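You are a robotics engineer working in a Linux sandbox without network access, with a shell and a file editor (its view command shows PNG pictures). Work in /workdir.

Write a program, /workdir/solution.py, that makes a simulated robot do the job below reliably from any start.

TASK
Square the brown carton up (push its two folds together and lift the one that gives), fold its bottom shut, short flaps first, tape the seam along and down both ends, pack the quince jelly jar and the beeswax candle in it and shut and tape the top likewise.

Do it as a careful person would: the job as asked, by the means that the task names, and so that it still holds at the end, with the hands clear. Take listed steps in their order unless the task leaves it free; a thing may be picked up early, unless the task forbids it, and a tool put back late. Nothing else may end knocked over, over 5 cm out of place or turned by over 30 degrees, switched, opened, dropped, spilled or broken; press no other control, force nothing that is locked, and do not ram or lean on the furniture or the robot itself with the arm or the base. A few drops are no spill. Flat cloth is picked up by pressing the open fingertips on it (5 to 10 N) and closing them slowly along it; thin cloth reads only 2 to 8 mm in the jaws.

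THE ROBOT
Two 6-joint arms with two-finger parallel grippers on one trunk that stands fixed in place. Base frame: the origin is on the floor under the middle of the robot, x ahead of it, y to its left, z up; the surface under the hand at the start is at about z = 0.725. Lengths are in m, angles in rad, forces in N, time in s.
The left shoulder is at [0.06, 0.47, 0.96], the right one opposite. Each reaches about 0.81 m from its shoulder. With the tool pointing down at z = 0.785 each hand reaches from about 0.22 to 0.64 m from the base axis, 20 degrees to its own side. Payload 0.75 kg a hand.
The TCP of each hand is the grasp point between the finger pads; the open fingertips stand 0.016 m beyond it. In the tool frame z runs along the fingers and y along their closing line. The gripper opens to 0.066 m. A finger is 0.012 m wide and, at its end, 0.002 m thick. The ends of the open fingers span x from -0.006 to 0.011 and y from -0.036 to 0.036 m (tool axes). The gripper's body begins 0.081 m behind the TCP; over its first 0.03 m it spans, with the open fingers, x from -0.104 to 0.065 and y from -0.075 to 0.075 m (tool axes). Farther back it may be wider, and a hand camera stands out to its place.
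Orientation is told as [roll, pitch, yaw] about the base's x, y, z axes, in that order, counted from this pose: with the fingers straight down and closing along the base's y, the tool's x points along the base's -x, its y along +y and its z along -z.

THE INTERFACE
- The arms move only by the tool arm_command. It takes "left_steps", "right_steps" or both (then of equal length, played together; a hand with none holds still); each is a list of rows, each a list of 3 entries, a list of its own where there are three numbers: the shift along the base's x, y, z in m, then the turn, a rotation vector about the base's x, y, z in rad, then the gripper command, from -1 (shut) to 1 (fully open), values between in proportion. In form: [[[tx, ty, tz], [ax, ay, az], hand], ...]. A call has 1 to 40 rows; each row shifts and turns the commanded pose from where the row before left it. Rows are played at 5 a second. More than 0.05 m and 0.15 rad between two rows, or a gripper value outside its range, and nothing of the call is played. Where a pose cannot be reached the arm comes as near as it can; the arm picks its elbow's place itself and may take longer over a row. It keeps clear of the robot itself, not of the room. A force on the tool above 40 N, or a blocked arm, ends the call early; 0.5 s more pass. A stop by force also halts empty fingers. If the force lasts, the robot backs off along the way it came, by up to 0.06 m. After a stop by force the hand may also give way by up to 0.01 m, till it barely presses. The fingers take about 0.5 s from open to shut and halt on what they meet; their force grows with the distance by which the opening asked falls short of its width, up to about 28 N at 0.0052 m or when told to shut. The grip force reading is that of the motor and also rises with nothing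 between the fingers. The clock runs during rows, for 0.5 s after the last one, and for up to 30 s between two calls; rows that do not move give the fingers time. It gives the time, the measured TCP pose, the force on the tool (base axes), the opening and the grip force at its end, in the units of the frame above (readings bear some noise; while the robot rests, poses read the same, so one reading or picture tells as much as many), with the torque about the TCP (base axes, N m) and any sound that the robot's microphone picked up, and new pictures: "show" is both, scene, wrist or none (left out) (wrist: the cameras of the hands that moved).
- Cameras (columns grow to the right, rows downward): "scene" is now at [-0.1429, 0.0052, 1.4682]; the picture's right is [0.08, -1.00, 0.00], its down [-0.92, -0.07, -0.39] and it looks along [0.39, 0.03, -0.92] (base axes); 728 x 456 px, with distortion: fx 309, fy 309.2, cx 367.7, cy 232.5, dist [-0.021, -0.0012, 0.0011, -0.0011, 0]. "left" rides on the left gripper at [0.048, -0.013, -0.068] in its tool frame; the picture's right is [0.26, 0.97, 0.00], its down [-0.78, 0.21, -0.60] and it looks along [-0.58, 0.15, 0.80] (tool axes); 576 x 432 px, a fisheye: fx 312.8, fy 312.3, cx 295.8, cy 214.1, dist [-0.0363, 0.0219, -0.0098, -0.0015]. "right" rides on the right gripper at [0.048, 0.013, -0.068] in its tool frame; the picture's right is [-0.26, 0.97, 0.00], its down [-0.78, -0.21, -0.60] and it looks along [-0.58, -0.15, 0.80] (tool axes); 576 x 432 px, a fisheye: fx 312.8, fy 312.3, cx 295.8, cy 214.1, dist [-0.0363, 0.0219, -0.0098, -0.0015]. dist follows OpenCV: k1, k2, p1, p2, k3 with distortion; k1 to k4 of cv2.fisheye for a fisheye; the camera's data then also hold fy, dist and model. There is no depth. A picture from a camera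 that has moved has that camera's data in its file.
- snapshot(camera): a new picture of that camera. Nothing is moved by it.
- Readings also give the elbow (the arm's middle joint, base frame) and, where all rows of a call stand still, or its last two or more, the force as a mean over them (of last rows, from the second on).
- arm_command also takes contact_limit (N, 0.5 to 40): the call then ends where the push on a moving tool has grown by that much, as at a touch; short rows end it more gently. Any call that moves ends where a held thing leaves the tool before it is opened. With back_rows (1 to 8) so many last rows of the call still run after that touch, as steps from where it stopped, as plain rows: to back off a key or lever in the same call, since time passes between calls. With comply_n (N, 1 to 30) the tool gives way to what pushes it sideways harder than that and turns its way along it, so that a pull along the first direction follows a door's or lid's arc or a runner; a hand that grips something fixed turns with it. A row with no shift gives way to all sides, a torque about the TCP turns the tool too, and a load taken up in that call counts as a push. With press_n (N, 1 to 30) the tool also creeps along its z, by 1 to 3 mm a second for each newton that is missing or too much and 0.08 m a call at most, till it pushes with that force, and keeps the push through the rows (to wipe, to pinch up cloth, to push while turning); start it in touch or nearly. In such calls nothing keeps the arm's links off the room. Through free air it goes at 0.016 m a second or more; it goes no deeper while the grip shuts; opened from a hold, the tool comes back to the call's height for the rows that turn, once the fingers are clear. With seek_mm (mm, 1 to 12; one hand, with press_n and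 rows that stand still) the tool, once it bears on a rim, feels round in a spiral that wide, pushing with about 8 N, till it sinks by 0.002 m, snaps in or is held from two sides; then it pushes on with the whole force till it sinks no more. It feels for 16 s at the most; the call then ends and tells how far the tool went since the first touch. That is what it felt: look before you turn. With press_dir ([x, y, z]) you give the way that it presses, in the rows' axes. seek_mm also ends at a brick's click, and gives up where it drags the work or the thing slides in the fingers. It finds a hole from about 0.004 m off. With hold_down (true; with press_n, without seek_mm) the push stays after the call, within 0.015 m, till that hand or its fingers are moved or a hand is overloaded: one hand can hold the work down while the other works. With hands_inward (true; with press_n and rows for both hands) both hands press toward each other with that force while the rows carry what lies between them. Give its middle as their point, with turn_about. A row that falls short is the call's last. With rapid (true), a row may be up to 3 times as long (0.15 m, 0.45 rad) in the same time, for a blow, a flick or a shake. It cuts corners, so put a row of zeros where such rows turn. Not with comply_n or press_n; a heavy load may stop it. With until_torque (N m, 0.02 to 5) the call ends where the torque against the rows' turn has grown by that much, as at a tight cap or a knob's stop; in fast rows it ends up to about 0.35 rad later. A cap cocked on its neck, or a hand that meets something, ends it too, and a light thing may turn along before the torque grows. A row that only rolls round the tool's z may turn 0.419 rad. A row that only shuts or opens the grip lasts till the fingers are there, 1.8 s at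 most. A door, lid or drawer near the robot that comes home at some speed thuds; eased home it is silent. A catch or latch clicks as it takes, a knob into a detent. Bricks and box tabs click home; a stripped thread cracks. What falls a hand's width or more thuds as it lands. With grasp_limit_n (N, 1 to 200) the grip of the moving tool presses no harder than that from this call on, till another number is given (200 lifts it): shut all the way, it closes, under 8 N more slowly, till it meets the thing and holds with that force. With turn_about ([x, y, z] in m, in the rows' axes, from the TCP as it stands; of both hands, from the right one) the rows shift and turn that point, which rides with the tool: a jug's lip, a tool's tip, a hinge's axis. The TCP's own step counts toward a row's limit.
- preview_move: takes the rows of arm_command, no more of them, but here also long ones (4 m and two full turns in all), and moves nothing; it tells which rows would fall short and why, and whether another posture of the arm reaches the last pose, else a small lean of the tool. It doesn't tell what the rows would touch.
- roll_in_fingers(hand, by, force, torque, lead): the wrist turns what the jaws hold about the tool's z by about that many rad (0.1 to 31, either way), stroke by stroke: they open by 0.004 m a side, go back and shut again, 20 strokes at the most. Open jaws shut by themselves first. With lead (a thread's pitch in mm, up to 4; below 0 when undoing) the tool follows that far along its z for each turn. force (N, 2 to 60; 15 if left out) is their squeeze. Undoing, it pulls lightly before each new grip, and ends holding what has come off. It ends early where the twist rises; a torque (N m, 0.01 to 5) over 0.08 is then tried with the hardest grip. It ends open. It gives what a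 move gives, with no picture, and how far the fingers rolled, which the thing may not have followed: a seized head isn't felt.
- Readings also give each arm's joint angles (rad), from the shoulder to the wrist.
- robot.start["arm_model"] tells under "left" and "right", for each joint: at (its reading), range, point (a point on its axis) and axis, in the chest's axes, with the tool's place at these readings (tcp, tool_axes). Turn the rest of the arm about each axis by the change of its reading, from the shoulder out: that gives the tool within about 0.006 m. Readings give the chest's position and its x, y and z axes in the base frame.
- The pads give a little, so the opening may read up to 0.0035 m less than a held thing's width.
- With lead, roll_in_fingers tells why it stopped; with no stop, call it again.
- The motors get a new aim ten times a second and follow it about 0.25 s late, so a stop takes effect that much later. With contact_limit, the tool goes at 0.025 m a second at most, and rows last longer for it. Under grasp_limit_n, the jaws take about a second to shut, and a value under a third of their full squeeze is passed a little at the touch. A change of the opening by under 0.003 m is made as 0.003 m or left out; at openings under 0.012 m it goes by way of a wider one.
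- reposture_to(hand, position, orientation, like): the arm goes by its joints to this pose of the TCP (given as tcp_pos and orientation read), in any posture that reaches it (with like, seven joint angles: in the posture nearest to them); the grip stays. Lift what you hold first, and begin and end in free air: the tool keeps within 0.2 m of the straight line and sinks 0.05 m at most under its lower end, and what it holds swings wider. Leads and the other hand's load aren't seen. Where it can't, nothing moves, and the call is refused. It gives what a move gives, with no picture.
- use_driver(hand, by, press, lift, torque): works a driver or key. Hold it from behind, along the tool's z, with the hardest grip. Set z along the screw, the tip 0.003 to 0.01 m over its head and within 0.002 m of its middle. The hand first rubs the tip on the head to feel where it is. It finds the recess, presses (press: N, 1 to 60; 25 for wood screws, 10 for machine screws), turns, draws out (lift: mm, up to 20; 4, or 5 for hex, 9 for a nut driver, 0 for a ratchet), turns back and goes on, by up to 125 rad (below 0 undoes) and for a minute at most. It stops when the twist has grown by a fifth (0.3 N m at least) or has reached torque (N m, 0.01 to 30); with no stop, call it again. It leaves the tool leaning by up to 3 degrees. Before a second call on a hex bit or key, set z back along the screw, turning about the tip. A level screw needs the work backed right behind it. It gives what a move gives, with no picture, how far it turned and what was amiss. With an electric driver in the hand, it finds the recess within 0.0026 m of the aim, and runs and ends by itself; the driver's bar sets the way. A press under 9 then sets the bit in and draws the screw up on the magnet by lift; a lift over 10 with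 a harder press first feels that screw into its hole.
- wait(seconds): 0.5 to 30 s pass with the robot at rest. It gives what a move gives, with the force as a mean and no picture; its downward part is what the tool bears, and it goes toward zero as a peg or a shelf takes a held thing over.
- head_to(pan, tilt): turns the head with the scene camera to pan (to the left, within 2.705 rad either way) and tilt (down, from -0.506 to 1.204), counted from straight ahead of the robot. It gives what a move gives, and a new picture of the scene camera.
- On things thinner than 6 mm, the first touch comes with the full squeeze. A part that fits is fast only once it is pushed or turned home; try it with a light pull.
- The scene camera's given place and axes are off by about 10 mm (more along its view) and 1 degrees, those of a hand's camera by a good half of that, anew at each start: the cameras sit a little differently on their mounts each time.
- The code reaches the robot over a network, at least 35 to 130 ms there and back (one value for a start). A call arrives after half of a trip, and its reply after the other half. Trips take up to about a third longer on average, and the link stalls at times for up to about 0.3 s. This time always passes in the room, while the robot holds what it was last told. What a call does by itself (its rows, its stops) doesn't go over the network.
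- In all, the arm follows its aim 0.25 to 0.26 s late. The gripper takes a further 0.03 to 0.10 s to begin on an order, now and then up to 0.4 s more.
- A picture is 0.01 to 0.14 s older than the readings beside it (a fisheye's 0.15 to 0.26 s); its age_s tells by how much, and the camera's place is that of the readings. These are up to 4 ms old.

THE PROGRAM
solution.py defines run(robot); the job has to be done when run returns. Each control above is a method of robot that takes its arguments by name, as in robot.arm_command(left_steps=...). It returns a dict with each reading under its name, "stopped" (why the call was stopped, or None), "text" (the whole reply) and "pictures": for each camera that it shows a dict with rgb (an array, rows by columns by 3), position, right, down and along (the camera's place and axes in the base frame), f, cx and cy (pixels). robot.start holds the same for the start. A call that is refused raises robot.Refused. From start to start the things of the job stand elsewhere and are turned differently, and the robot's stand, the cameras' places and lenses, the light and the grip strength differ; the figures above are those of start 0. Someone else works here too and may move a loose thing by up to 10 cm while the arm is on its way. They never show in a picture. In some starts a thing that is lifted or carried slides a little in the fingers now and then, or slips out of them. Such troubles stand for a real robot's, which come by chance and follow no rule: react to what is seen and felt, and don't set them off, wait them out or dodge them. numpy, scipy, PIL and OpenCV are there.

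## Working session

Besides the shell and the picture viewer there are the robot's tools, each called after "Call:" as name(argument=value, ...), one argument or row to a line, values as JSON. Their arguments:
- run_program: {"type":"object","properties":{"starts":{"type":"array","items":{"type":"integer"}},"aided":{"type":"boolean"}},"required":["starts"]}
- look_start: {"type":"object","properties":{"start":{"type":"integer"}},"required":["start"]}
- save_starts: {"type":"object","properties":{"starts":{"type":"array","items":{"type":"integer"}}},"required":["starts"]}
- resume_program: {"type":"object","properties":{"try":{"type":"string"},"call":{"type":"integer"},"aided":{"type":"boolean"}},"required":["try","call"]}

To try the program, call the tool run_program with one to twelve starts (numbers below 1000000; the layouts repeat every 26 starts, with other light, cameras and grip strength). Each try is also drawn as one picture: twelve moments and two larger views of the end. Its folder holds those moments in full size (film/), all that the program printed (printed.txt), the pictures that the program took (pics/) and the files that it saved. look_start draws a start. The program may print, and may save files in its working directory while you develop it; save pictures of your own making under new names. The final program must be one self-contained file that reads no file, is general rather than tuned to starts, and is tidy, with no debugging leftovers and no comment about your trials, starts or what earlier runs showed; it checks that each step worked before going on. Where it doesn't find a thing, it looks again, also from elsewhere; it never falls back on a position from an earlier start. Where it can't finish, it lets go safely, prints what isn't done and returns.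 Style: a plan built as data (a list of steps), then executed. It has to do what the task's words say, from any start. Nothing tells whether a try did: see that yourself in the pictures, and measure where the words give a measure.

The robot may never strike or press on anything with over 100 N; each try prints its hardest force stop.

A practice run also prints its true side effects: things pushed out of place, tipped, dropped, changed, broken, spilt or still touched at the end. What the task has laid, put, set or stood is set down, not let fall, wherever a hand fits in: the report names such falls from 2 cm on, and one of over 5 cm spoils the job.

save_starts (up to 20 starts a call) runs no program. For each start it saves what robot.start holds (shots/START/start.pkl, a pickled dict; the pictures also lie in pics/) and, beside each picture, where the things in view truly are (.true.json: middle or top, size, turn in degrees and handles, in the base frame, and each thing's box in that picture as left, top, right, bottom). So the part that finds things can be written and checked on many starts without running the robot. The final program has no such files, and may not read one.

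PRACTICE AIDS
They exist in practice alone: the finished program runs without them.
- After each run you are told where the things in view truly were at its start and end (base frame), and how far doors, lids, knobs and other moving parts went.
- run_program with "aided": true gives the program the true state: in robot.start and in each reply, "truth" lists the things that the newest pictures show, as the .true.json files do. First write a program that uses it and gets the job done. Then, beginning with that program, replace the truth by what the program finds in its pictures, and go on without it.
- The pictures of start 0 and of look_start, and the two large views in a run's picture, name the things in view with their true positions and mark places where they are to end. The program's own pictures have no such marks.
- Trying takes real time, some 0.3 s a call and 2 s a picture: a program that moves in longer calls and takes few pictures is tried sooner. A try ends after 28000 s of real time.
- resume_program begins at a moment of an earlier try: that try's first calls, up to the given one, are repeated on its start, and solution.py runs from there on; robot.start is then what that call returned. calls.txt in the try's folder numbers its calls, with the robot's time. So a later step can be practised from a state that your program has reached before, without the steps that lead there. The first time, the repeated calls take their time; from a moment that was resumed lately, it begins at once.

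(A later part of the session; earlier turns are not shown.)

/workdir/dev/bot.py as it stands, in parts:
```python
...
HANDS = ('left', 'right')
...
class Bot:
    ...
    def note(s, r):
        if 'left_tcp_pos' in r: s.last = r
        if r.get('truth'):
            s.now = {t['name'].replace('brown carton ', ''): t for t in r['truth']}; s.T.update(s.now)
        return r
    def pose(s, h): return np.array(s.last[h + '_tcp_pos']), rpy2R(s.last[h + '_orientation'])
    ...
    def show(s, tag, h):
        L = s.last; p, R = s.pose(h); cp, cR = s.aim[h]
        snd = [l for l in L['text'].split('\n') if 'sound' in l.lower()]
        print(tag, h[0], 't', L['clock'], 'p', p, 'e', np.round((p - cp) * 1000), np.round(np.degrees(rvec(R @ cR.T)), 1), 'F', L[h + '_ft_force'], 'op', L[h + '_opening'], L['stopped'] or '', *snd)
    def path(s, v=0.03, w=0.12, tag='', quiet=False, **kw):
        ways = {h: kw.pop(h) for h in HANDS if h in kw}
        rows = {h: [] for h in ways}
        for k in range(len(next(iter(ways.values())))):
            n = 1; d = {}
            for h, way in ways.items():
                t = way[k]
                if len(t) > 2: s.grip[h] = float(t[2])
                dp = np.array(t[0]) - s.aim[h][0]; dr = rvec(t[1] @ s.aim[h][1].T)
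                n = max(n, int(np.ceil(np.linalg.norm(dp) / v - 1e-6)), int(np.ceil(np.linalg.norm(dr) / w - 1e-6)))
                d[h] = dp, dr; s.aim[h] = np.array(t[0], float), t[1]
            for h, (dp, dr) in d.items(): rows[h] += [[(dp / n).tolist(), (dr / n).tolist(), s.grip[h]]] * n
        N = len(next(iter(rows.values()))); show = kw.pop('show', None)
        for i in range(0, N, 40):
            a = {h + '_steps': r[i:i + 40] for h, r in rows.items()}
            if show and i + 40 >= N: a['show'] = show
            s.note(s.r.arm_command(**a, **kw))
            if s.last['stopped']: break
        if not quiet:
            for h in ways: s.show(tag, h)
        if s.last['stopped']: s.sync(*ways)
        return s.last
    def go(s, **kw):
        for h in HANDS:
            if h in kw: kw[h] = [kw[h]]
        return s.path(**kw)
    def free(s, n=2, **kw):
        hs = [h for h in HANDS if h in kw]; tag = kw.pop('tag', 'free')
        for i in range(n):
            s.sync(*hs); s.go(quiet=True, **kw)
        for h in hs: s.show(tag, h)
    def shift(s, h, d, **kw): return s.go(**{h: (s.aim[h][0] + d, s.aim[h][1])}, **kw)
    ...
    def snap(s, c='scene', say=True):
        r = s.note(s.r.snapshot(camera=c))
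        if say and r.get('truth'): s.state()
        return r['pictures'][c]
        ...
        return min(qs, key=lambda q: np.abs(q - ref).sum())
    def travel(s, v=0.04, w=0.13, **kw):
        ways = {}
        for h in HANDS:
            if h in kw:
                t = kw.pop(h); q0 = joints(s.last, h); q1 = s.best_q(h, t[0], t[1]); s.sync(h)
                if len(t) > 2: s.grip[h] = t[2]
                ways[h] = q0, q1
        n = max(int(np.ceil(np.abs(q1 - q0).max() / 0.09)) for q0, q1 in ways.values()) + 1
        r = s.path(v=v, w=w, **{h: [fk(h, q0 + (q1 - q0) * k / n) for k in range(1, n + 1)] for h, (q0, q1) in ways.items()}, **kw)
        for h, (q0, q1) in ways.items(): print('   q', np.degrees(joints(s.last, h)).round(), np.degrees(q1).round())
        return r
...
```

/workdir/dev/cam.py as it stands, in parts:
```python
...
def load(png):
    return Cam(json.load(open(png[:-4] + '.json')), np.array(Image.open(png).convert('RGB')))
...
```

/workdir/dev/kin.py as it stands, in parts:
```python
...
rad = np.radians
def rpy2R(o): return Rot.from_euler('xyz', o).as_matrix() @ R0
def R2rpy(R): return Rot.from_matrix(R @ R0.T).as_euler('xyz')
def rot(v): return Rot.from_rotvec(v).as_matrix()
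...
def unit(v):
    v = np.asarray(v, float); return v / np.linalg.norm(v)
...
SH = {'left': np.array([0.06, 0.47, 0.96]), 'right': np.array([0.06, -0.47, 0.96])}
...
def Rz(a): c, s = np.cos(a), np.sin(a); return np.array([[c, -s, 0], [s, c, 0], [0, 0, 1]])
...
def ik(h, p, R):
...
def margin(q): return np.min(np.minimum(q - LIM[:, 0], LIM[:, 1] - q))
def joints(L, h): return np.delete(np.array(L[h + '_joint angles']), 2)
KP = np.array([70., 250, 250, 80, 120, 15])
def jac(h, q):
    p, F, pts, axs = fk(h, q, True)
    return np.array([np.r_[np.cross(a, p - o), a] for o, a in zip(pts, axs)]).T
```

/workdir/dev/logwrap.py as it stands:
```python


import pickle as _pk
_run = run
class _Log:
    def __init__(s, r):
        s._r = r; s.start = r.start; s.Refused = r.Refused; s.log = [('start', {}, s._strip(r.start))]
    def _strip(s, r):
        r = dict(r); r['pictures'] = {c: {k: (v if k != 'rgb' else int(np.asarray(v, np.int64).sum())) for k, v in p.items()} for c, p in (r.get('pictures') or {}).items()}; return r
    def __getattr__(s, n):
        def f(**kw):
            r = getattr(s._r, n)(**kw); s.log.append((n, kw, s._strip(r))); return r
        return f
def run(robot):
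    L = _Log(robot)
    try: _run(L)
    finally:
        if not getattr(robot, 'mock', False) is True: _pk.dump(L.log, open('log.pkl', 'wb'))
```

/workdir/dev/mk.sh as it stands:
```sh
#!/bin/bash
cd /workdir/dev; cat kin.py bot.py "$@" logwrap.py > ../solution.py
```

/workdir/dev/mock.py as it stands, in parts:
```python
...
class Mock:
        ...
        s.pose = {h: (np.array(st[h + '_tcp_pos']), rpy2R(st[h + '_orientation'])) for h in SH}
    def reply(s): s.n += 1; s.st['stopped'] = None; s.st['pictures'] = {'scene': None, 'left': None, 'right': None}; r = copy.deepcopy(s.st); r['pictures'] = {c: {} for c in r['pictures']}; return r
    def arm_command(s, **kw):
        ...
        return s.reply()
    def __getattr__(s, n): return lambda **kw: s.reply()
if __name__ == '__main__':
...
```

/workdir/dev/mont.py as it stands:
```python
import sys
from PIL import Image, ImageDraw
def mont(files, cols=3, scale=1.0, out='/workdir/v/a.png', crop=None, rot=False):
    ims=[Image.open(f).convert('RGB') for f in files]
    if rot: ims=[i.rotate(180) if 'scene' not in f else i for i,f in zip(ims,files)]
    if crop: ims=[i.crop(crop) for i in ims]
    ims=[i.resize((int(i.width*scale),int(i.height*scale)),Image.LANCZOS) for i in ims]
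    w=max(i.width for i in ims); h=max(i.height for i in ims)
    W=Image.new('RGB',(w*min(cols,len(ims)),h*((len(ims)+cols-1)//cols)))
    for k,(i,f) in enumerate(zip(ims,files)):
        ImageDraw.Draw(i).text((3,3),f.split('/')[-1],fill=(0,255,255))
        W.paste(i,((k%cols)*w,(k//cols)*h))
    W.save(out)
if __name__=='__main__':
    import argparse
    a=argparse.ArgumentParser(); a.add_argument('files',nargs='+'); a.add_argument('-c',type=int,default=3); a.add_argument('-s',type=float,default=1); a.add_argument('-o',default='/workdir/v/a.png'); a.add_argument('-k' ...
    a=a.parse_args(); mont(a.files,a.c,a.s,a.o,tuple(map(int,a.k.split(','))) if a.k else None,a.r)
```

Call:
resume_program(
  try="runs/025_start0",
  call=38,
  aided=true,
)

```text
start 0: the program ran to its end; ended at 53 s after 9 calls; force stops 0; side effects: gift tape gun is still touched; picture: runs/026_start0/film.png
truly, at the start (base frame, m): brown carton middle [0.354, 0.005, 0.727], turned -75.0 degrees; quince jelly jar middle [0.427, 0.326, 0.763], turned -84.0 degrees; brown carton inside top [0.311, -0.007, 0.793], turned -75.0 degrees; beeswax candle middle [0.337, 0.317, 0.76], turned 6.0 degrees; brown carton left bottom flap middle [0.268, 0.018, 0.733], turned to 0.0 degrees (shut 90.0, open 0.0); brown carton front bottom flap middle [0.273, -0.017, 0.727], turned to 0.0 degrees (shut 90.0, open 0.0); brown carton left wall middle [0.345, 0.039, 0.733], turned to 2.0 degrees (shut 90.0, open 0.0); brown carton back bottom flap middle [0.306, -0.142, 0.735], turned to 0.0 degrees (shut 90.0, open 0.0); brown carton left top flap middle [0.423, 0.059, 0.733], turned to 0.0 degrees (shut 90.0, open 0.0); brown carton back wall middle [0.387, -0.121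, 0.735], turned to 178.0 degrees (shut 90.0, open 0.0); brown carton front top flap middle [0.435, 0.026, 0.727], turned to 0.0 degrees (shut 90.0, open 0.0); gift tray middle [0.382, 0.321, 0.732], turned -84.0 degrees; brown carton back top flap middle [0.468, -0.1, 0.735], turned to 0.0 degrees (shut 90.0, open 0.0); green tape gun middle [0.383, -0.346, 0.754], turned 7.0 degrees
truly, at the end (base frame, m): brown carton middle [0.354, 0.004, 0.727], turned -75.0 degrees; quince jelly jar middle [0.427, 0.326, 0.763], turned -84.0 degrees; brown carton inside top [0.311, -0.007, 0.793], turned -75.0 degrees; beeswax candle middle [0.337, 0.317, 0.76], turned 6.0 degrees; brown carton left wall middle [0.345, 0.038, 0.733], turned to 2.0 degrees (shut 90.0, open 0.0); brown carton left top flap middle [0.423, 0.059, 0.733], turned to 0.0 degrees (shut 90.0, open 0.0); brown carton front top flap middle [0.435, 0.026, 0.727], turned to 0.0 degrees (shut 90.0, open 0.0); brown carton left bottom flap middle [0.268, 0.018, 0.733], turned to 0.0 degrees (shut 90.0, open 0.0); green tape gun middle [0.461, -0.26, 0.843], turned 175.0 degrees; brown carton front bottom flap middle [0.273, -0.017, 0.727], turned to 0.0 degrees (shut 90.0, open 0.0); brown carton back wall middle [0.387, -0.121, 0.735], turned to 178.0 degrees (shut 90.0, open 0.0); brown carton back top flap middle [0.468, -0.1, 0.735], turned to 0.6 degrees (shut 90.0, open 0.0); brown carton back bottom flap middle [0.306, -0.142, 0.735], turned to 0.0 degrees (shut 90.0, open 0.0); brown carton right wall middle [0.396, -0.156, 0.729], turned to 2.0 degrees (shut 90.0, open 0.0); brown carton right top flap middle [0.473, -0.135, 0.729], turned to -0.1 degrees (shut 90.0, open 0.0); gift tray middle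 [0.382, 0.321, 0.732], turned -84.0 degrees
truly, parts that move: brown carton left bottom flap turns from 90 (shut) to 0 (open) degrees: 0 at the start, 0 to 0 on the way, 0 at the end; brown carton front bottom flap turns from 90 (shut) to 0 (open) degrees: 0 at the start, 0 to 0 on the way, 0 at the end; brown carton left wall turns from 90 (shut) to 0 (open) degrees: 2 at the start, 2 to 2 on the way, 2 at the end; brown carton back bottom flap turns from 90 (shut) to 0 (open) degrees: 0 at the start, 0 to 0 on the way, 0 at the end; brown carton left top flap turns from 90 (shut) to 0 (open) degrees: 0 at the start, 0 to 0 on the way, 0 at the end; brown carton back wall turns from 90 (shut) to 0 (open) degrees: 178 at the start, 178 to 178 on the way, 178 at the end; brown carton front top flap turns from 90 (shut) to 0 (open) degrees: 0 at the start, 0 to 0 on the way, 0 at the end; brown carton back top flap turns from 90 (shut) to 0 (open) degrees: 0 at the start, 0 to 0.6 on the way, 0.6 at the end
 r t 47.6 p [ 0.492 -0.093  0.928] e [ -0.  -1. -28.] [-0.  -0.   0.1] F [-0.5, -0.5, -3.1] op 0.0218 
   TRUE wall 2 b[0 ? 0 0] t[0 ? 0 1] ton [0.354, 0.004, 0.727] y-75.0 t0 gun [0.461, -0.101, 0.842] y-180.0 t90
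hed as far as the arm can: row 1 (row 1: the arm is stretched; short by 0.005 m and 0.0 rad)
right joints allow a turn about the tool's z of: [0.698, -5.411]
chest position: [-0.0001, -0.0, 0.9598]
chest axes: [[1.0, 0.0, -0.0001], [0.0, 1.0, 0.0], [0.0001, 0.0, 1.0]]
head pan, tilt: [-0.099, 0.902]
 r t 48.6 p [ 0.49  -0.094  0.931] e [ -2.  -2. -75.] [-0.4  0.5  0.1] F [0.6, 0.2, -4.0] op 0.0218 
   TRUE wall 2 b[0 ? 0 0] t[0 ? 0 1] ton [0.354, 0.004, 0.727] y-75.0 t0 gun [0.461, -0.1, 0.844] y178.0 t91
 r t 50.9 p [ 0.49  -0.171  0.931] e [ -2.   1. -75.] [-0.   1.5 -0.1] F [6.8, 3.2, -3.7] op 0.0218 
   TRUE wall 2 b[0 ? 0 0] t[0 ? 0 1] ton [0.354, 0.004, 0.727] y-75.0 t0 gun [0.457, -0.18, 0.843] y178.0 t91
 r t 53.1 p [ 0.491 -0.253  0.931] e [ -1.  -0. -75.] [ 0.5  0.7 -0. ] F [5.1, 2.3, -4.4] op 0.0218 
   TRUE wall 2 b[0 ? 0 0] t[0 ? 0 1] ton [0.354, 0.004, 0.727] y-75.0 t0 gun [0.461, -0.26, 0.843] y175.0 t93
['brown carton', 'quince jelly jar', 'inside', 'beeswax candle', 'left wall', 'left top flap', 'front top flap', 'left bottom flap', 'green tape gun', 'front bottom flap', 'back wall', 'back top flap', 'back bottom flap', 'gift tray', 'carton leaflet']
```

```bash
cd /workdir; ls runs/026_start0/pics; python dev/mont.py $(ls runs/026_start0/pics/*scene.png | tail -2) -c 2 -s 3 -k 300,150,520,330
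```

```text
049_right.json
049_right.png
051_scene.json
051_scene.png
053_scene.json
053_scene.png
055_scene.json
055_scene.png
057_scene.json
057_scene.png
```

View /workdir/v/a.png

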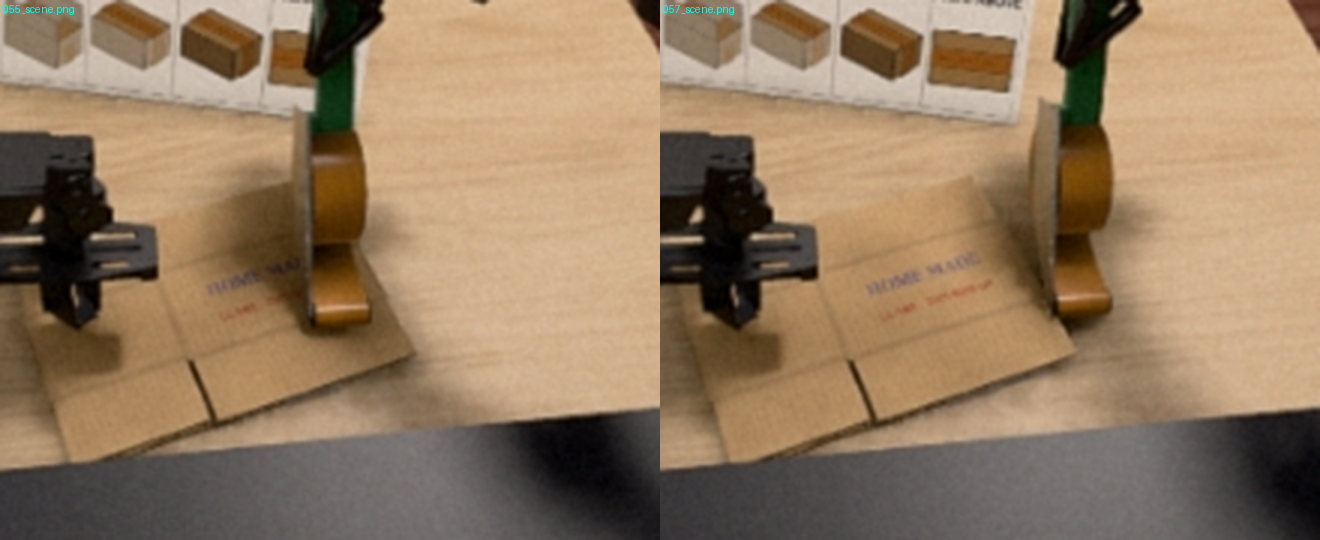

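```bash
cd /workdir; cat dev/e13.py dev/e15.py dev/e17.py dev/e18.py; tail -12 runs/024_start1/printed.txt; tail -5 runs/024_start1/calls.txt
```

```text
def run(robot):
    b = Bot(robot)
    b.note(robot.head_to(pan=0.0, tilt=0.95))
    def fr():
        c = np.array(b.T['brown carton']['centre']); A = Rz(rad(b.T['brown carton']['yaw'] + 90)); c[2] = TABLE
        return c, -A[:, 1], A[:, 0]
    c, ex, ey = fr()
    tl, tr = rad(33), rad(38)
    RL = frame(np.sin(tl) * ex - np.cos(tl) * Z, -ex); RR = frame(-np.sin(tr) * ex - np.cos(tr) * Z, -ex)
    def L(x, z): return c + x * ex + z * Z - RL @ [0, 0, 0.016], RL, -1
    def R(x, z): return c + x * ex + z * Z - RR @ [0, 0, 0.016], RR, -1
    b.free(n=1, left=L(-.11, .15), right=R(.25, .15))
    b.snap(); c, ex, ey = fr()
    b.free(left=L(-.11, .02), right=R(.245, .02))
    for h in HANDS:
        b.shift(h, -0.04 * Z, v=0.004, contact_limit=4, tag='touch')
        b.wait(); b.show('rest', h)
    b.snap(); b.snap('left', False); b.snap('right', False)
def run(robot):
    b = Bot(robot); b.snap()
    A = Rz(rad(b.T['brown carton']['yaw'] + 90)); ex = -A[:, 1]; ey = A[:, 0]
    L0, R0_ = b.pose('left'), b.pose('right')
    hl, hr = 4, 7
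    b.free(left=(L0[0] + hl * 1e-3 * Z, L0[1]), right=(R0_[0] + hr * 1e-3 * Z, R0_[1]), v=.01)
    L = b.aim['left'][0] + 0.010 * ex, L0[1]; R = b.aim['right'][0] - 0.015 * ex, R0_[1]
    b.go(left=L, right=R, v=.005, quiet=True)
    b.go(left=lean(b, 'left', L, 5 * ex), right=lean(b, 'right', R, -5 * ex), v=.005)
    L = b.pose('left'); R = b.pose('right')
    tl = L[0] + L[1] @ [0, 0, .016]; tr = R[0] + R[1] @ [0, 0, .016]
    for th, F in ((7, 18), (14, 16), (25, 8), (45, 6), (70, 5), (90, 5), (105, 5), (115, 5)):
        t = rad(th); sh = 0.08 * np.clip((th - 25) / 45, 0, 1) * ex
        RL = rot(ey * -rad(32) * np.clip((th - 45) / 60, 0, 1)) @ L[1]
        d = unit(.2 * ex + .13 * (np.cos(t) * ex + np.sin(t) * Z))
        pl = tl + sh + 0.06 * np.clip((th - 70) / 40, 0, 1) * Z * 0 - RL @ [0, 0, .016]
        if th > 70: RL = rot(ey * -rad(15)) @ L[1]; pl = tl + sh - RL @ [0, 0, .016]
        pr = R[0] + sh + .13 * (np.cos(t) - 1) * ex + .13 * (np.sin(t) - .035) * Z
        b.go(left=lean(b, 'left', (pl, RL), F * ex), right=lean(b, 'right', (pr, R[1]), -F * d), v=.008, tag=f'th{th}'); b.snap()
    for i in range(5):
        b.shift('right', 0.02 * ex, v=.008, quiet=True); b.snap()
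    b.wait(10); b.snap()
def run(robot):
    b = Bot(robot); b.snap()
    A = Rz(rad(b.T['brown carton']['yaw'] + 90)); ex = -A[:, 1]; ey = A[:, 0]
    R = b.pose('right'); b.sync('left')
    th0 = rad(b.T['left wall']['now']); 
    b.go(right=lean(b, 'right', (R[0] - 0.015 * Z, R[1]), -2 * ex - 12 * Z), v=.008); b.snap()
    b.shift('left', -0.03 * ex, v=.01); b.snap()
    b.shift('left', -0.03 * ex + .15 * Z, v=.02); b.snap()
    R = b.pose('right'); th0 = rad(b.T['left wall']['now'])
    arc = lambda t: .13 * (np.cos(t) * ex + np.sin(t) * Z)
    for th in (120, 135, 150, 135, 120, 105, 90, 75):
        up = th <= 135 and b.T['left wall']['now'] > th
        b.go(right=lean(b, 'right', (R[0] + arc(rad(th)) - arc(th0), R[1]), -1 * ex - (3 if up else 8) * Z), v=.008); b.snap()
    b.shift('right', .04 * ex + .02 * Z); b.snap()
def run(robot):
    b = Bot(robot); b.snap()
    A = Rz(rad(b.T['brown carton']['yaw'] + 90)); ex = -A[:, 1]; ey = A[:, 0]
    R = b.pose('right'); th0 = rad(b.T['left wall']['now'])
    arc = lambda t: .13 * (np.cos(t) * ex + np.sin(t) * Z)
    b.go(right=(R[0] - .012 * Z, R[1])); b.wait(30); b.snap()
    b.path(right=[(R[0] + arc(rad(th)) - arc(th0) + .005 * Z, R[1]) for th in (125, 110, 95, 80)], v=.01); b.snap()
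    b.shift('right', .04 * ex + .02 * Z); b.snap(); b.wait(20); b.snap()
   TRUE wall 135 b[-0 0 0 0] t[-0 0 ? 0] ton [0.379, -0.029, 0.727] y-80.0 t0
 r t 38.8 p [ 0.385 -0.041  0.829] e [ 2.  4. 12.] [ 1.  -0.3 -0.3] F [-5.5, -8.5, 22.0] op 0.0 
   TRUE wall 135 b[-0 0 0 0] t[-0 0 ? 0] ton [0.383, -0.023, 0.727] y-80.0 t0
 r t 73.2 p [ 0.395 -0.146  0.866] e [-7. 12. -4.] [0.2 0.5 1. ] F [-0.1, 0.9, 12.0] op 0.0 
   TRUE wall 94 b[-0 0 0 0] t[-0 0 ? 0] ton [0.383, -0.047, 0.727] y-79.0 t0
 r t 74.4 p [ 0.405 -0.195  0.871] e [ -4.   3. -19.] [-1.   1.7  0. ] F [2.5, 1.5, -1.2] op 0.0 
   TRUE wall 82 b[-0 0 0 0] t[-0 0 ? 0] ton [0.383, -0.047, 0.727] y-79.0 t0
   TRUE wall 82 b[-0 0 0 0] t[-0 0 ? 0] ton [0.383, -0.047, 0.727] y-79.0 t0
46 73.3 s snapshot
47 74.4 s arm_command
48 74.4 s snapshot
49 95.0 s wait
50 95.1 s snapshot
```

View /workdir/runs/024_start1/film.png

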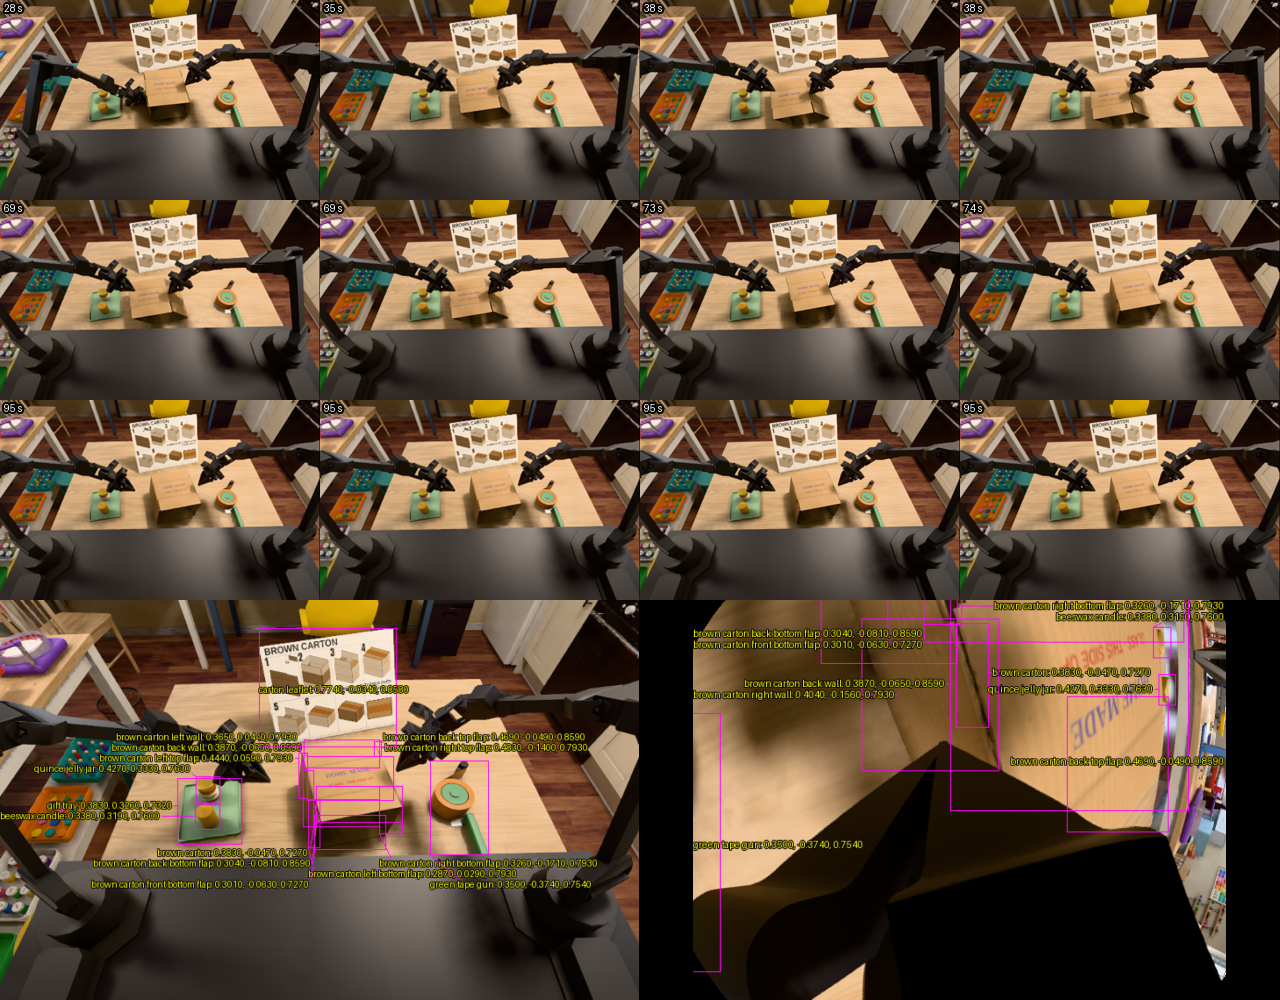

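```bash
cd /workdir/dev; cat > t5.py <<'E'
from kin import *
np.set_printoptions(precision=2, suppress=True, linewidth=200)
def sq(h,c,ex,t,r,half=.1035):
    g=1 if h=='left' else -1
    d=rot(-ex*r)@-Z   # r>0: hand leans away from the robot
    z=g*ex*np.sin(t)+d*np.cos(t); x=d*np.sin(t)-g*ex*np.cos(t)
    R=np.column_stack([x,np.cross(z,x),z]); return c-g*half*ex-.016*z,R
for yaw in (-135,-110,-90,-70,-45):
  ex=Rz(rad(yaw))@X
  for t in (45,60):
    for h in SH:
        o=[]
        for r in (-70,-45,-20,0,20,45,70):
            p,R=sq(h,np.array([.39,-.02,.84]),ex,rad(t),rad(r)); qs=ik(h,p,R)
            q=[q for q in qs if q[4]>0]
            o.append('%4.0f/%4.0f/%4.0f/%4.0f'%(np.degrees(margin(q[0])),*np.degrees(q[0][3:])) if q else '        --         ')
        print(yaw,t,h[0],' |'.join(o))
E
python t5.py
```

```text
-135 45 l   22/ 100/  63/ 146 |   2/  74/  59/-173 |  19/  52/  72/-133 |   4/  44/  95/-104 |        --          |        --          |        --         
-135 45 r   32/ -91/  73/  76 |  43/ -90/  54/  86 |  52/ -95/  31/ 101 |  37/-125/  14/ 137 |  28/ 147/  17/-129 |  45/ 124/  42/-101 |  37/ 121/  67/ -89
-135 60 l   13/  88/  77/ 157 |   5/  74/  77/-170 |   9/  61/  86/-135 |        --          |        --          |        --          |        --         
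-135 60 r   33/-112/  73/  91 |  42/-117/  58/ 110 |  38/-132/  44/ 137 |   6/-154/  38/ 169 |  -4/ 179/  41/-157 |  18/ 157/  55/-124 |  28/ 147/  73/-103
-110 45 l   33/ 142/  56/ 119 |  10/ 112/  38/ 165 |  37/  69/  43/-138 |  31/  53/  60/-108 |  21/  49/  80/ -88 |   2/  53/ 105/ -61 |        --         
-110 45 r   38/-136/  66/  95 |  31/-144/  39/ 109 |  -1/ 176/  15/ 156 |  51/ 101/  21/-123 |  49/  83/  38/ -97 |  39/  79/  60/ -82 |  28/  82/  78/ -70
-110 60 l   28/ 120/  65/ 131 |   7/ 102/  56/ 168 |  24/  81/  58/-151 |  27/  69/  67/-123 |  20/  64/  79/ -99 |   9/  64/  94/ -72 |  -3/  72/ 107/ -45
-110 60 r   11/-164/  74/ 106 |  -0/-175/  55/ 130 |  10/ 160/  41/ 165 |  16/ 134/  40/-159 |  45/ 114/  47/-130 |  39/ 103/  61/-104 |  30/ 100/  75/ -84
-90 45 l    0/-175/  59/ 103 |   9/ 166/  31/ 133 |  25/ 100/  23/-150 |  43/  69/  38/-109 |  36/  61/  57/ -89 |  24/  62/  78/ -71 |  12/  69/  95/ -54
-90 45 r   -4/ 179/  64/ 105 |  16/ 159/  35/ 135 |  21/ 100/  27/-154 |  46/  70/  41/-114 |  39/  60/  58/ -93 |  27/  60/  79/ -75 |  15/  66/  97/ -58
-90 60 l   17/ 158/  66/ 113 |  29/ 142/  49/ 146 |   5/ 115/  43/-170 |  39/  94/  48/-136 |  35/  83/  58/-110 |  27/  78/  72/ -86 |  18/  81/  85/ -65
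-90 60 r   23/ 152/  70/ 113 |  29/ 137/  53/ 146 |   4/ 111/  47/-171 |  36/  92/  51/-139 |  37/  81/  61/-114 |  29/  76/  75/ -89 |  20/  77/  88/ -68
-70 45 l   36/-131/  62/  90 |  40/-135/  37/ 102 |   6/-169/  12/ 144 |  51/  99/  17/-117 |  46/  83/  36/ -93 |  37/  81/  57/ -79 |  26/  85/  76/ -67
-70 45 r   35/ 137/  60/ 119 |  12/ 109/  41/ 163 |  32/  70/  46/-143 |  34/  53/  61/-113 |  25/  48/  80/ -93 |   8/  51/ 104/ -68 |        --         
-70 60 l   16/-159/  69/ 103 |   6/-169/  50/ 127 |   9/ 166/  37/ 164 |  16/ 139/  36/-159 |  44/ 118/  44/-128 |  37/ 107/  58/-101 |  29/ 105/  72/ -82
-70 60 r   30/ 115/  68/ 130 |   9/  99/  59/ 166 |  20/  80/  61/-155 |  29/  68/  69/-127 |  23/  62/  80/-104 |  13/  62/  95/ -77 |   2/  68/ 108/ -51
-45 45 l   28/ -89/  74/  69 |  39/ -85/  55/  80 |  47/ -87/  33/  94 |  51/-107/  14/ 121 |  23/ 152/  13/-131 |  46/ 128/  38/ -99 |  35/ 125/  63/ -87
-45 45 r   24/  97/  66/ 144 |  -2/  74/  61/-177 |  23/  52/  72/-138 |  12/  42/  92/-112 |        --          |        --          |        --         
-45 60 l   30/-109/  71/  85 |  38/-112/  56/ 104 |  44/-125/  42/ 131 |  12/-147/  35/ 163 |   0/-175/  37/-160 |  13/ 162/  50/-124 |  23/ 152/  69/-101
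-45 60 r   15/  86/  80/ 154 |   1/  72/  79/-174 |  13/  60/  87/-140 |   4/  55/  99/-113 |        --          |        --          |        --         
```

```bash
cd /workdir/dev; cat > box.py <<'E'
def cpose(b):
    """tube centre and axes (ex, ey, ez) from the truth of the newest picture"""
    T = b.now; exs = []; eys = []
    for n, s in (('front bottom flap', -1), ('back bottom flap', 1), ('front top flap', 1), ('back top flap', -1)):
        if n in T: exs.append(s * np.array(T[n]['axis']))
    for n in ('left wall', 'back wall', 'right wall'):
        if n in T: eys.append(-np.array(T[n]['axis']))
    ex = unit(np.mean(exs, 0)); ey = np.mean(eys, 0); ey = unit(ey - ex * (ey @ ex)); ez = np.cross(ex, ey)
    w = [T[n]['now'] for n in ('left wall', 'right wall') if n in T] + [180 - T[n]['now'] for n in ('back wall',) if n in T]
    th = rad(w[0]); c = np.array(T['brown carton']['centre']) + .0018 * ez + .0645 * (np.cos(th) * ex + np.sin(th) * ez)
    return c, np.column_stack([ex, ey, ez]), th
def sq(h, c, ex, r, t=rad(48), half=.1035):
    g = 1 if h == 'left' else -1
    d = rot(-ex * r) @ -Z
    z = g * ex * np.sin(t) + d * np.cos(t); x = d * np.sin(t) - g * ex * np.cos(t)
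    return c - g * (half + .005) * ex - .016 * z, np.column_stack([x, np.cross(z, x), z])
def leanq(h, pose, F, ref):
    q = min(ik(h, *pose[:2]), key=lambda q: np.abs(q - ref).sum())
    J = jac(h, q); d = J @ (J.T @ np.r_[F, 0, 0, 0] / KP)
    return pose[0] + d[:3], rot(d[3:]) @ pose[1]
def quarter(b, r0, r1, goal, gyaw, F=9, up=.0):
    b.snap(); c, C, th = cpose(b); ex = unit(C[:, 0] * [1, 1, 0]); print(c, ex)
    if ex[1] > 0: ex = -ex
    yaw = np.arctan2(ex[1], ex[0])
    b.travel(**{h: (*sq(h, c + .08 * Z, ex, r0, half=.14), 1) for h in HANDS})
    b.free(**{h: sq(h, c, ex, r0, half=.125) for h in HANDS})
    sg = {'left': 1, 'right': -1}
    def held(h, c, yaw, r, F=F):
        e = Rz(yaw) @ X; return leanq(h, sq(h, c, e, r), sg[h] * F * e, joints(b.last, h))
    b.go(**{h: held(h, c, yaw, r0) for h in HANDS}, v=.006, tag='squeeze'); b.snap()
    hi = .725 + .16
    b.go(**{h: held(h, np.r_[c[:2], hi], yaw, r0) for h in HANDS}, v=.012, tag='lift'); b.snap()
    b.path(**{h: [held(h, np.r_[c[:2] + (goal[:2] - c[:2]) * k, hi], yaw + (gyaw - yaw) * k, r0 + (r1 - r0) * k) for k in np.linspace(.1, 1, 10)] for h in HANDS}, v=.012, w=.06, tag='turn'); b.snap(); print(*cpose(b))
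    b.go(**{h: held(h, goal - .004 * Z, gyaw, r1) for h in HANDS}, v=.008, tag='down'); b.snap(); print(*cpose(b))
    e = Rz(gyaw) @ X
    b.go(**{h: sq(h, goal, e, r1, half=.135) for h in HANDS}, v=.008, tag='off'); b.snap()
    b.go(**{h: sq(h, goal + .12 * Z, e, r1 / 2, half=.16) for h in HANDS}, quiet=True)
E
cat > e21.py <<'E'
def run(robot):
    b = Bot(robot)
    quarter(b, rad(-20), rad(70), np.array([.39, -.02, .725 + .117]), rad(-90))
    b.snap()
E
./mk.sh box.py e21.py; python mock.py ../runs/024_start1 50 | grep -E '!!!|Error|Trace| q '
```

```text
   q [ 47.  13. 127. -49. -15.  13.] [ 47.  13. 127. -49. -15.  13.]
   q [  17.   17.  120.   74.   48. -149.] [  17.   17.  120.   74.   48. -149.]
```

Call:
resume_program(
  try="runs/024_start1",
  call=50,
  aided=true,
)

```text
start 1: the program ran to its end; ended at 120 s after 16 calls; force stops 0; side effects: none; picture: runs/027_start1/film.png
truly, at the start (base frame, m): brown carton middle [0.388, 0.061, 0.727], turned -83.0 degrees; quince jelly jar middle [0.427, 0.333, 0.763], turned -81.0 degrees; brown carton inside top [0.344, 0.055, 0.793], turned -83.0 degrees; beeswax candle middle [0.338, 0.319, 0.76], turned 9.0 degrees; brown carton back bottom flap middle [0.322, -0.079, 0.735], turned to 0.0 degrees (shut 90.0, open 0.0); brown carton back wall middle [0.405, -0.068, 0.735], turned to 178.0 degrees (shut 90.0, open 0.0); brown carton front bottom flap middle [0.305, 0.05, 0.727], turned to 0.0 degrees (shut 90.0, open 0.0); brown carton left bottom flap middle [0.304, 0.085, 0.733], turned to 0.0 degrees (shut 90.0, open 0.0); brown carton back top flap middle [0.488, -0.057, 0.735], turned to 0.0 degrees (shut 90.0, open 0.0); brown carton left wall middle [0.384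, 0.096, 0.733], turned to 2.0 degrees (shut 90.0, open 0.0); brown carton front top flap middle [0.471, 0.072, 0.727], turned to 0.0 degrees (shut 90.0, open 0.0); brown carton left top flap middle [0.463, 0.106, 0.733], turned to 0.0 degrees (shut 90.0, open 0.0); gift tray middle [0.383, 0.326, 0.732], turned -81.0 degrees; green tape gun middle [0.35, -0.374, 0.754], turned 2.0 degrees; carton leaflet middle [0.774, -0.034, 0.858], turned -77.0 degrees
truly, at the end (base frame, m): brown carton middle [0.359, 0.045, 0.727], turned -74.0 degrees; quince jelly jar middle [0.427, 0.333, 0.763], turned -81.0 degrees; beeswax candle middle [0.338, 0.319, 0.76], turned 9.0 degrees; brown carton left top flap middle [0.414, 0.14, 0.789], turned to 0.1 degrees (shut 90.0, open 0.0); brown carton back top flap middle [0.453, 0.019, 0.85], turned to 0.1 degrees (shut 90.0, open 0.0); brown carton left wall middle [0.337, 0.118, 0.789], turned to 66.6 degrees (shut 90.0, open 0.0); brown carton back wall middle [0.373, -0.005, 0.85], turned to 113.4 degrees (shut 90.0, open 0.0); brown carton right wall middle [0.394, -0.078, 0.788], turned to 66.6 degrees (shut 90.0, open 0.0); brown carton right bottom flap middle [0.317, -0.1, 0.787], turned to 0.1 degrees (shut 90.0, open 0.0); brown carton back bottom flap middle [0.292, -0.028, 0.85], turned to 0.1 degrees (shut 90.0, open 0.0); brown carton right top flap middle [0.471, -0.055, 0.787], turned to -0.0 degrees (shut 90.0, open 0.0); brown carton left bottom flap middle [0.261, 0.095, 0.789], turned to -0.1 degrees (shut 90.0, open 0.0); green tape gun middle [0.35, -0.374, 0.754], turned 2.0 degrees; brown carton front top flap middle [0.439, 0.068, 0.727], turned to 0.2 degrees (shut 90.0, open 0.0); gift tray middle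 [0.383, 0.326, 0.732], turned -81.0 degrees; brown carton front bottom flap middle [0.278, 0.021, 0.727], turned to 0.1 degrees (shut 90.0, open 0.0)
truly, parts that move: brown carton back bottom flap turns from 90 (shut) to 0 (open) degrees: 0 at the start, 0 to 0.1 on the way, 0.1 at the end; brown carton back wall turns from 90 (shut) to 0 (open) degrees: 178 at the start, 45 to 178 on the way, 113.4 at the end; brown carton front bottom flap turns from 90 (shut) to 0 (open) degrees: 0 at the start, 0 to 0.1 on the way, 0.1 at the end; brown carton left bottom flap turns from 90 (shut) to 0 (open) degrees: 0 at the start, -0.1 to 0 on the way, -0.1 at the end; brown carton back top flap turns from 90 (shut) to 0 (open) degrees: 0 at the start, 0 to 0.1 on the way, 0.1 at the end; brown carton left wall turns from 90 (shut) to 0 (open) degrees: 2 at the start, 2 to 135 on the way, 66.6 at the end; brown carton front top flap turns from 90 (shut) to 0 (open) degrees: 0 at the start, 0 to 0.2 on the way, 0.2 at the end; brown carton left top flap turns from 90 (shut) to 0 (open) degrees: 0 at the start, -0.1 to 0.1 on the way, 0.1 at the end
   TRUE wall 82 b[-0 0 0 0] t[-0 0 ? 0] ton [0.383, -0.047, 0.727] y-79.0 t0
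[ 0.385 -0.056  0.793] [ 0.19  -0.982  0.   ]
 l t 101.3 p [0.355 0.097 0.885] e [4. 0. 2.] [ 1.1  0.9 -1.3] F [1.3, -2.5, -1.7] op 0.0656 
 r t 101.3 p [ 0.411 -0.21   0.885] e [-0.  1.  2.] [0.1 1.3 1.7] F [2.7, 0.2, -1.8] op 0.066 
   q [  46.   14.  125.  116.   15. -154.] [ 47.  13. 127. -49. -15.  13.]
   q [  17.   18.  118.   72.   50. -147.] [  17.   17.  120.   74.   48. -149.]
free l t 103.2 p [0.353 0.091 0.842] e [-1.  8. 39.] [ 0.4  1.4 -1.1] F [-1.2, 1.8, 1.7] op 0.0656 
free r t 103.2 p [ 0.409 -0.199  0.821] e [ 1. -2. 19.] [ 0.1 -0.7  0.3] F [-0.4, -0.9, 0.9] op 0.066 
squeeze l t 105.3 p [0.351 0.058 0.848] e [ 1. 11. 38.] [ 0.6  1.5 -0.8] F [-2.1, 3.4, 0.6] op 0.0656 
squeeze r t 105.3 p [ 0.392 -0.165  0.819] e [ 3. -9. 14.] [-0.4  0.1 -0.9] F [-0.2, -1.9, 0.0] op 0.066 
   TRUE wall 64 b[-0 0 0 0] t[-0 ? ? 0] ton [0.382, -0.024, 0.741] y-73.0 t8
lift l t 107.6 p [0.346 0.056 0.925] e [-2.  7. 24.] [ 1.5  2.2 -1.5] F [-0.2, -0.3, -0.8] op 0.0656 
lift r t 107.6 p [ 0.389 -0.161  0.901] e [-1. -5.  4.] [-0.7  0.7 -0.2] F [-0.4, 0.7, -2.5] op 0.066 
   TRUE wall 74 b[-0 0 0 0] t[-0 ? ? 0] ton [0.37, -0.006, 0.727] y-73.0 t0
turn l t 114.3 p [0.384 0.087 0.928] e [-2.  4. 37.] [-0.4  1.4  0. ] F [-3.7, 1.4, 0.9] op 0.0656 
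turn r t 114.3 p [ 0.388 -0.125  0.904] e [ 0. -2. 14.] [-0.9 -0.3 -0.2] F [-3.4, -0.8, 1.1] op 0.066 
   TRUE wall 74 b[-0 0 0 0] t[-0 ? ? 0] ton [0.37, -0.006, 0.727] y-73.0 t0
[ 0.375 -0.023  0.791] [[ 0.289  0.957 -0.   ]
 [-0.957  0.289  0.   ]
 [ 0.     0.     1.   ]] 1.2915436464758039
down l t 116.2 p [0.384 0.088 0.884] e [-3.  4. 40.] [-0.5  2.  -0. ] F [-3.4, 1.9, 1.7] op 0.0656 
down r t 116.2 p [ 0.39  -0.128  0.86 ] e [ 2. -5. 16.] [-0.6  0.3 -0.7] F [-2.2, -2.3, 3.2] op 0.0656 
   TRUE wall 59 b[-0 0 0 0] t[0 ? ? 0] ton [0.359, 0.042, 0.747] y-74.0 t12
[ 0.371 -0.     0.796] [[ 0.27   0.961  0.056]
 [-0.942  0.276 -0.192]
 [-0.2   -0.001  0.98 ]] 1.0262536001726656
off l t 118.4 p [0.399 0.135 0.874] e [-1.  3. 28.] [-0.2  2.6  0.4] F [3.9, -1.9, -2.3] op 0.0656 
off r t 118.4 p [ 0.399 -0.173  0.849] e [-1. -1.  4.] [-0.7  1.  -0.3] F [2.8, 1.2, -2.3] op 0.066 
   TRUE wall 67 b[-0 0 0 0] t[0 ? ? 0] ton [0.359, 0.045, 0.727] y-74.0 t0
   TRUE wall 67 b[-0 0 0 0] t[0 ? ? 0] ton [0.359, 0.045, 0.727] y-74.0 t0
```

```bash
cd /workdir; python - <<'E'
import pickle
L=pickle.load(open('runs/027_start1/log.pkl','rb'))
import numpy as np
for i,(n,kw,r) in enumerate(L[:8]):
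    if n=='arm_command':
        print(i,n,{k:(len(v),np.sum([x[0] for x in v],0).round(3)) for k,v in kw.items() if 'steps' in k})
        print('   ',r['left_tcp_pos'],r['left_joint angles'],r['right_tcp_pos'],r['right_joint angles'])
        if i in(3,): print(r['text'])
E
```

```text
2 arm_command {'left_steps': (27, array([-0.015, -0.051, -0.002])), 'right_steps': (27, array([ 0.007, -0.016,  0.011]))}
    [0.3552, 0.0973, 0.8848] [0.805, 0.236, 0.0, 2.176, 2.025, 0.257, -2.686] [0.4108, -0.2101, 0.8846] [0.297, 0.316, 0.0, 2.061, 1.255, 0.874, -2.562]
3 arm_command {'left_steps': (3, array([-0.001, -0.015, -0.082])), 'right_steps': (3, array([-0.003,  0.014, -0.082]))}
    [0.3542, 0.0901, 0.8488] [0.82, 0.349, 0.0, 2.18, 2.393, 0.328, -3.054] [0.4108, -0.202, 0.8404] [0.325, 0.426, 0.0, 2.094, 1.436, 0.801, -2.789]
clock: 102.3
left_tcp_pos: [0.3542, 0.0901, 0.8488]
left_orientation: [0.478, -0.768, -1.752]
left_ft_force: [0.0, 1.5, 1.0]
left_ft_torque: [0.06, -0.01, -0.01]
left_opening: 0.0656
left_grasp_force: 0.2
left_joint angles: [0.82, 0.349, 0.0, 2.18, 2.393, 0.328, -3.054]
left_elbow: [0.168, 0.354, 1.2219]
left hand out of reach, approached as far as the arm can: row 2 (row 2: joint 6 at its end (1 is at the shoulder); short by 0.011 m and 0.017 rad)
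right_tcp_pos: [0.4108, -0.202, 0.8404]
right_orientation: [-0.522, -0.771, 2.153]
right_ft_force: [0.2, 0.7, 0.9]
right_ft_torque: [0.05, 0.02, 0.04]
right_opening: 0.066
right_grasp_force: 0.0
right_joint angles: [0.325, 0.426, 0.0, 2.094, 1.436, 0.801, -2.789]
right_elbow: [0.2291, -0.4131, 1.2089]
left joints allow a turn about the tool's z of: [0.0, -6.109]
right joints allow a turn about the tool's z of: [5.76, -0.175]
chest position: [-0.0, -0.0, 0.9598]
chest axes: [[1.0, 0.0, 0.0], [0.0, 1.0, 0.0], [0.0, 0.0, 1.0]]
head pan, tilt: [0.002, 0.948]
4 arm_command {'left_steps': (2, array([-0.   , -0.008, -0.046])), 'right_steps': (2, array([-0.003,  0.006, -0.038]))}
    [0.3532, 0.0908, 0.8418] [0.82, 0.367, 0.0, 2.18, 2.407, 0.339, -3.061] [0.4089, -0.1985, 0.8212] [0.339, 0.476, 0.0, 2.098, 1.501, 0.778, -2.854]
5 arm_command {'left_steps': (8, array([-0.004, -0.035,  0.008])), 'right_steps': (8, array([-0.019,  0.04 ,  0.003]))}
    [0.3511, 0.0583, 0.8482] [0.874, 0.401, 0.0, 2.098, 2.417, 0.311, -3.044] [0.3922, -0.1651, 0.8191] [0.435, 0.489, 0.0, 2.086, 1.541, 0.754, -2.833]
7 arm_command {'left_steps': (8, array([-0.002,  0.001,  0.091])), 'right_steps': (8, array([-0.   , -0.   ,  0.092]))}
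    [0.3461, 0.0564, 0.9251] [0.883, 0.208, 0.0, 2.039, 1.363, 0.215, -1.962] [0.3885, -0.1611, 0.9015] [0.447, 0.271, 0.0, 2.054, 1.274, 0.794, -2.461]
```

View /workdir/runs/027_start1/film.png

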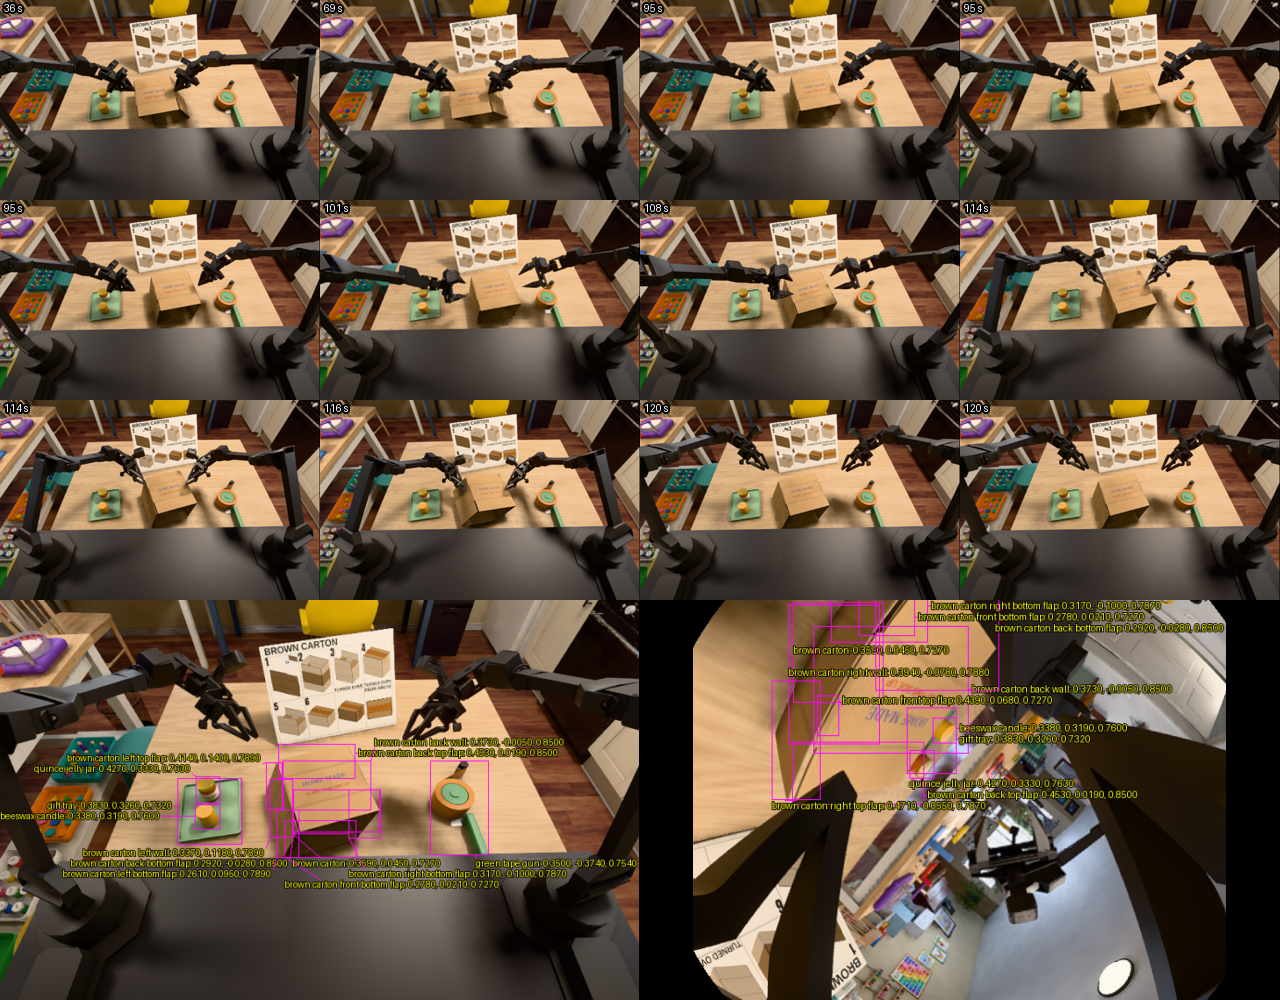

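```bash
cd /workdir/dev; python - <<'E'
s=open('bot.py').read()
s=s.replace("""            if s.last['stopped']: break
""","""            for l in s.last['text'].split('\\n'):
                if 'out of reach' in l: print('   !!!', l); s.last['stopped'] = s.last['stopped'] or 'reach'
            if s.last['stopped']: break
""")
s=s.replace("""    def travel(""","""    def post(s, h, p, R, branch=1):
        q = ik(h, p, R)[0 if branch > 0 else 1]
        s.note(s.r.reposture_to(hand=h, position=p.tolist(), orientation=R2rpy(R).tolist(), like=np.insert(q, 2, 0).tolist()))
        s.aim[h] = p, R; s.show('post', h); print('   q', np.degrees(joints(s.last, h)).round(), np.degrees(q).round())
    def travel(""")
open('bot.py','w').write(s)
s=open('mock.py').read()
s=s.replace("    def __getattr__(s, n)","""    def reposture_to(s, hand, position, orientation, like):
        s.pose[hand] = np.array(position), rpy2R(orientation); s.st[hand + '_tcp_pos'] = position; s.st[hand + '_orientation'] = orientation; s.st[hand + '_joint angles'] = like
        if margin(np.delete(like, 2)) < 0: print('!!!!! post', hand, np.degrees(like).round())
        return s.reply()
    def __getattr__(s, n)""")
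s=s.replace("s.st['stopped'] = None;","s.st['stopped'] = None; s.st['text'] = '';")
open('mock.py','w').write(s)
s=open('box.py').read()
s=s.replace("t=rad(48)","t=rad(60)")
s=s.replace("""    b.travel(**{h: (*sq(h, c + .08 * Z, ex, r0, half=.14), 1) for h in HANDS})
""","""    for h in HANDS:
        if joints(b.last, h)[4] > 0:
            b.shift(h, (.98 - b.pose(h)[0][2]) * Z, quiet=True); b.post(h, *sq(h, np.r_[c[:2], .98], ex, 0, half=.15), -1)
    b.go(**{h: (*sq(h, c + .12 * Z, ex, r0, half=.14), 1) for h in HANDS}, quiet=True)
""")
open('box.py','w').write(s)
E
sed -i 's/rad(-20), rad(70)/rad(-45), rad(45)/' e21.py; ./mk.sh box.py e21.py; python mock.py ../runs/024_start1 50 | grep -E '!!!|Error|Trace| q '
```

```text
   q [ 36.   3. 122. -95. -36.  72.] [ 36.   3. 122. -95. -36.  72.]
   q [  11.   15.  104. -117.  -76.   64.] [  11.   15.  104. -117.  -76.   64.]
```

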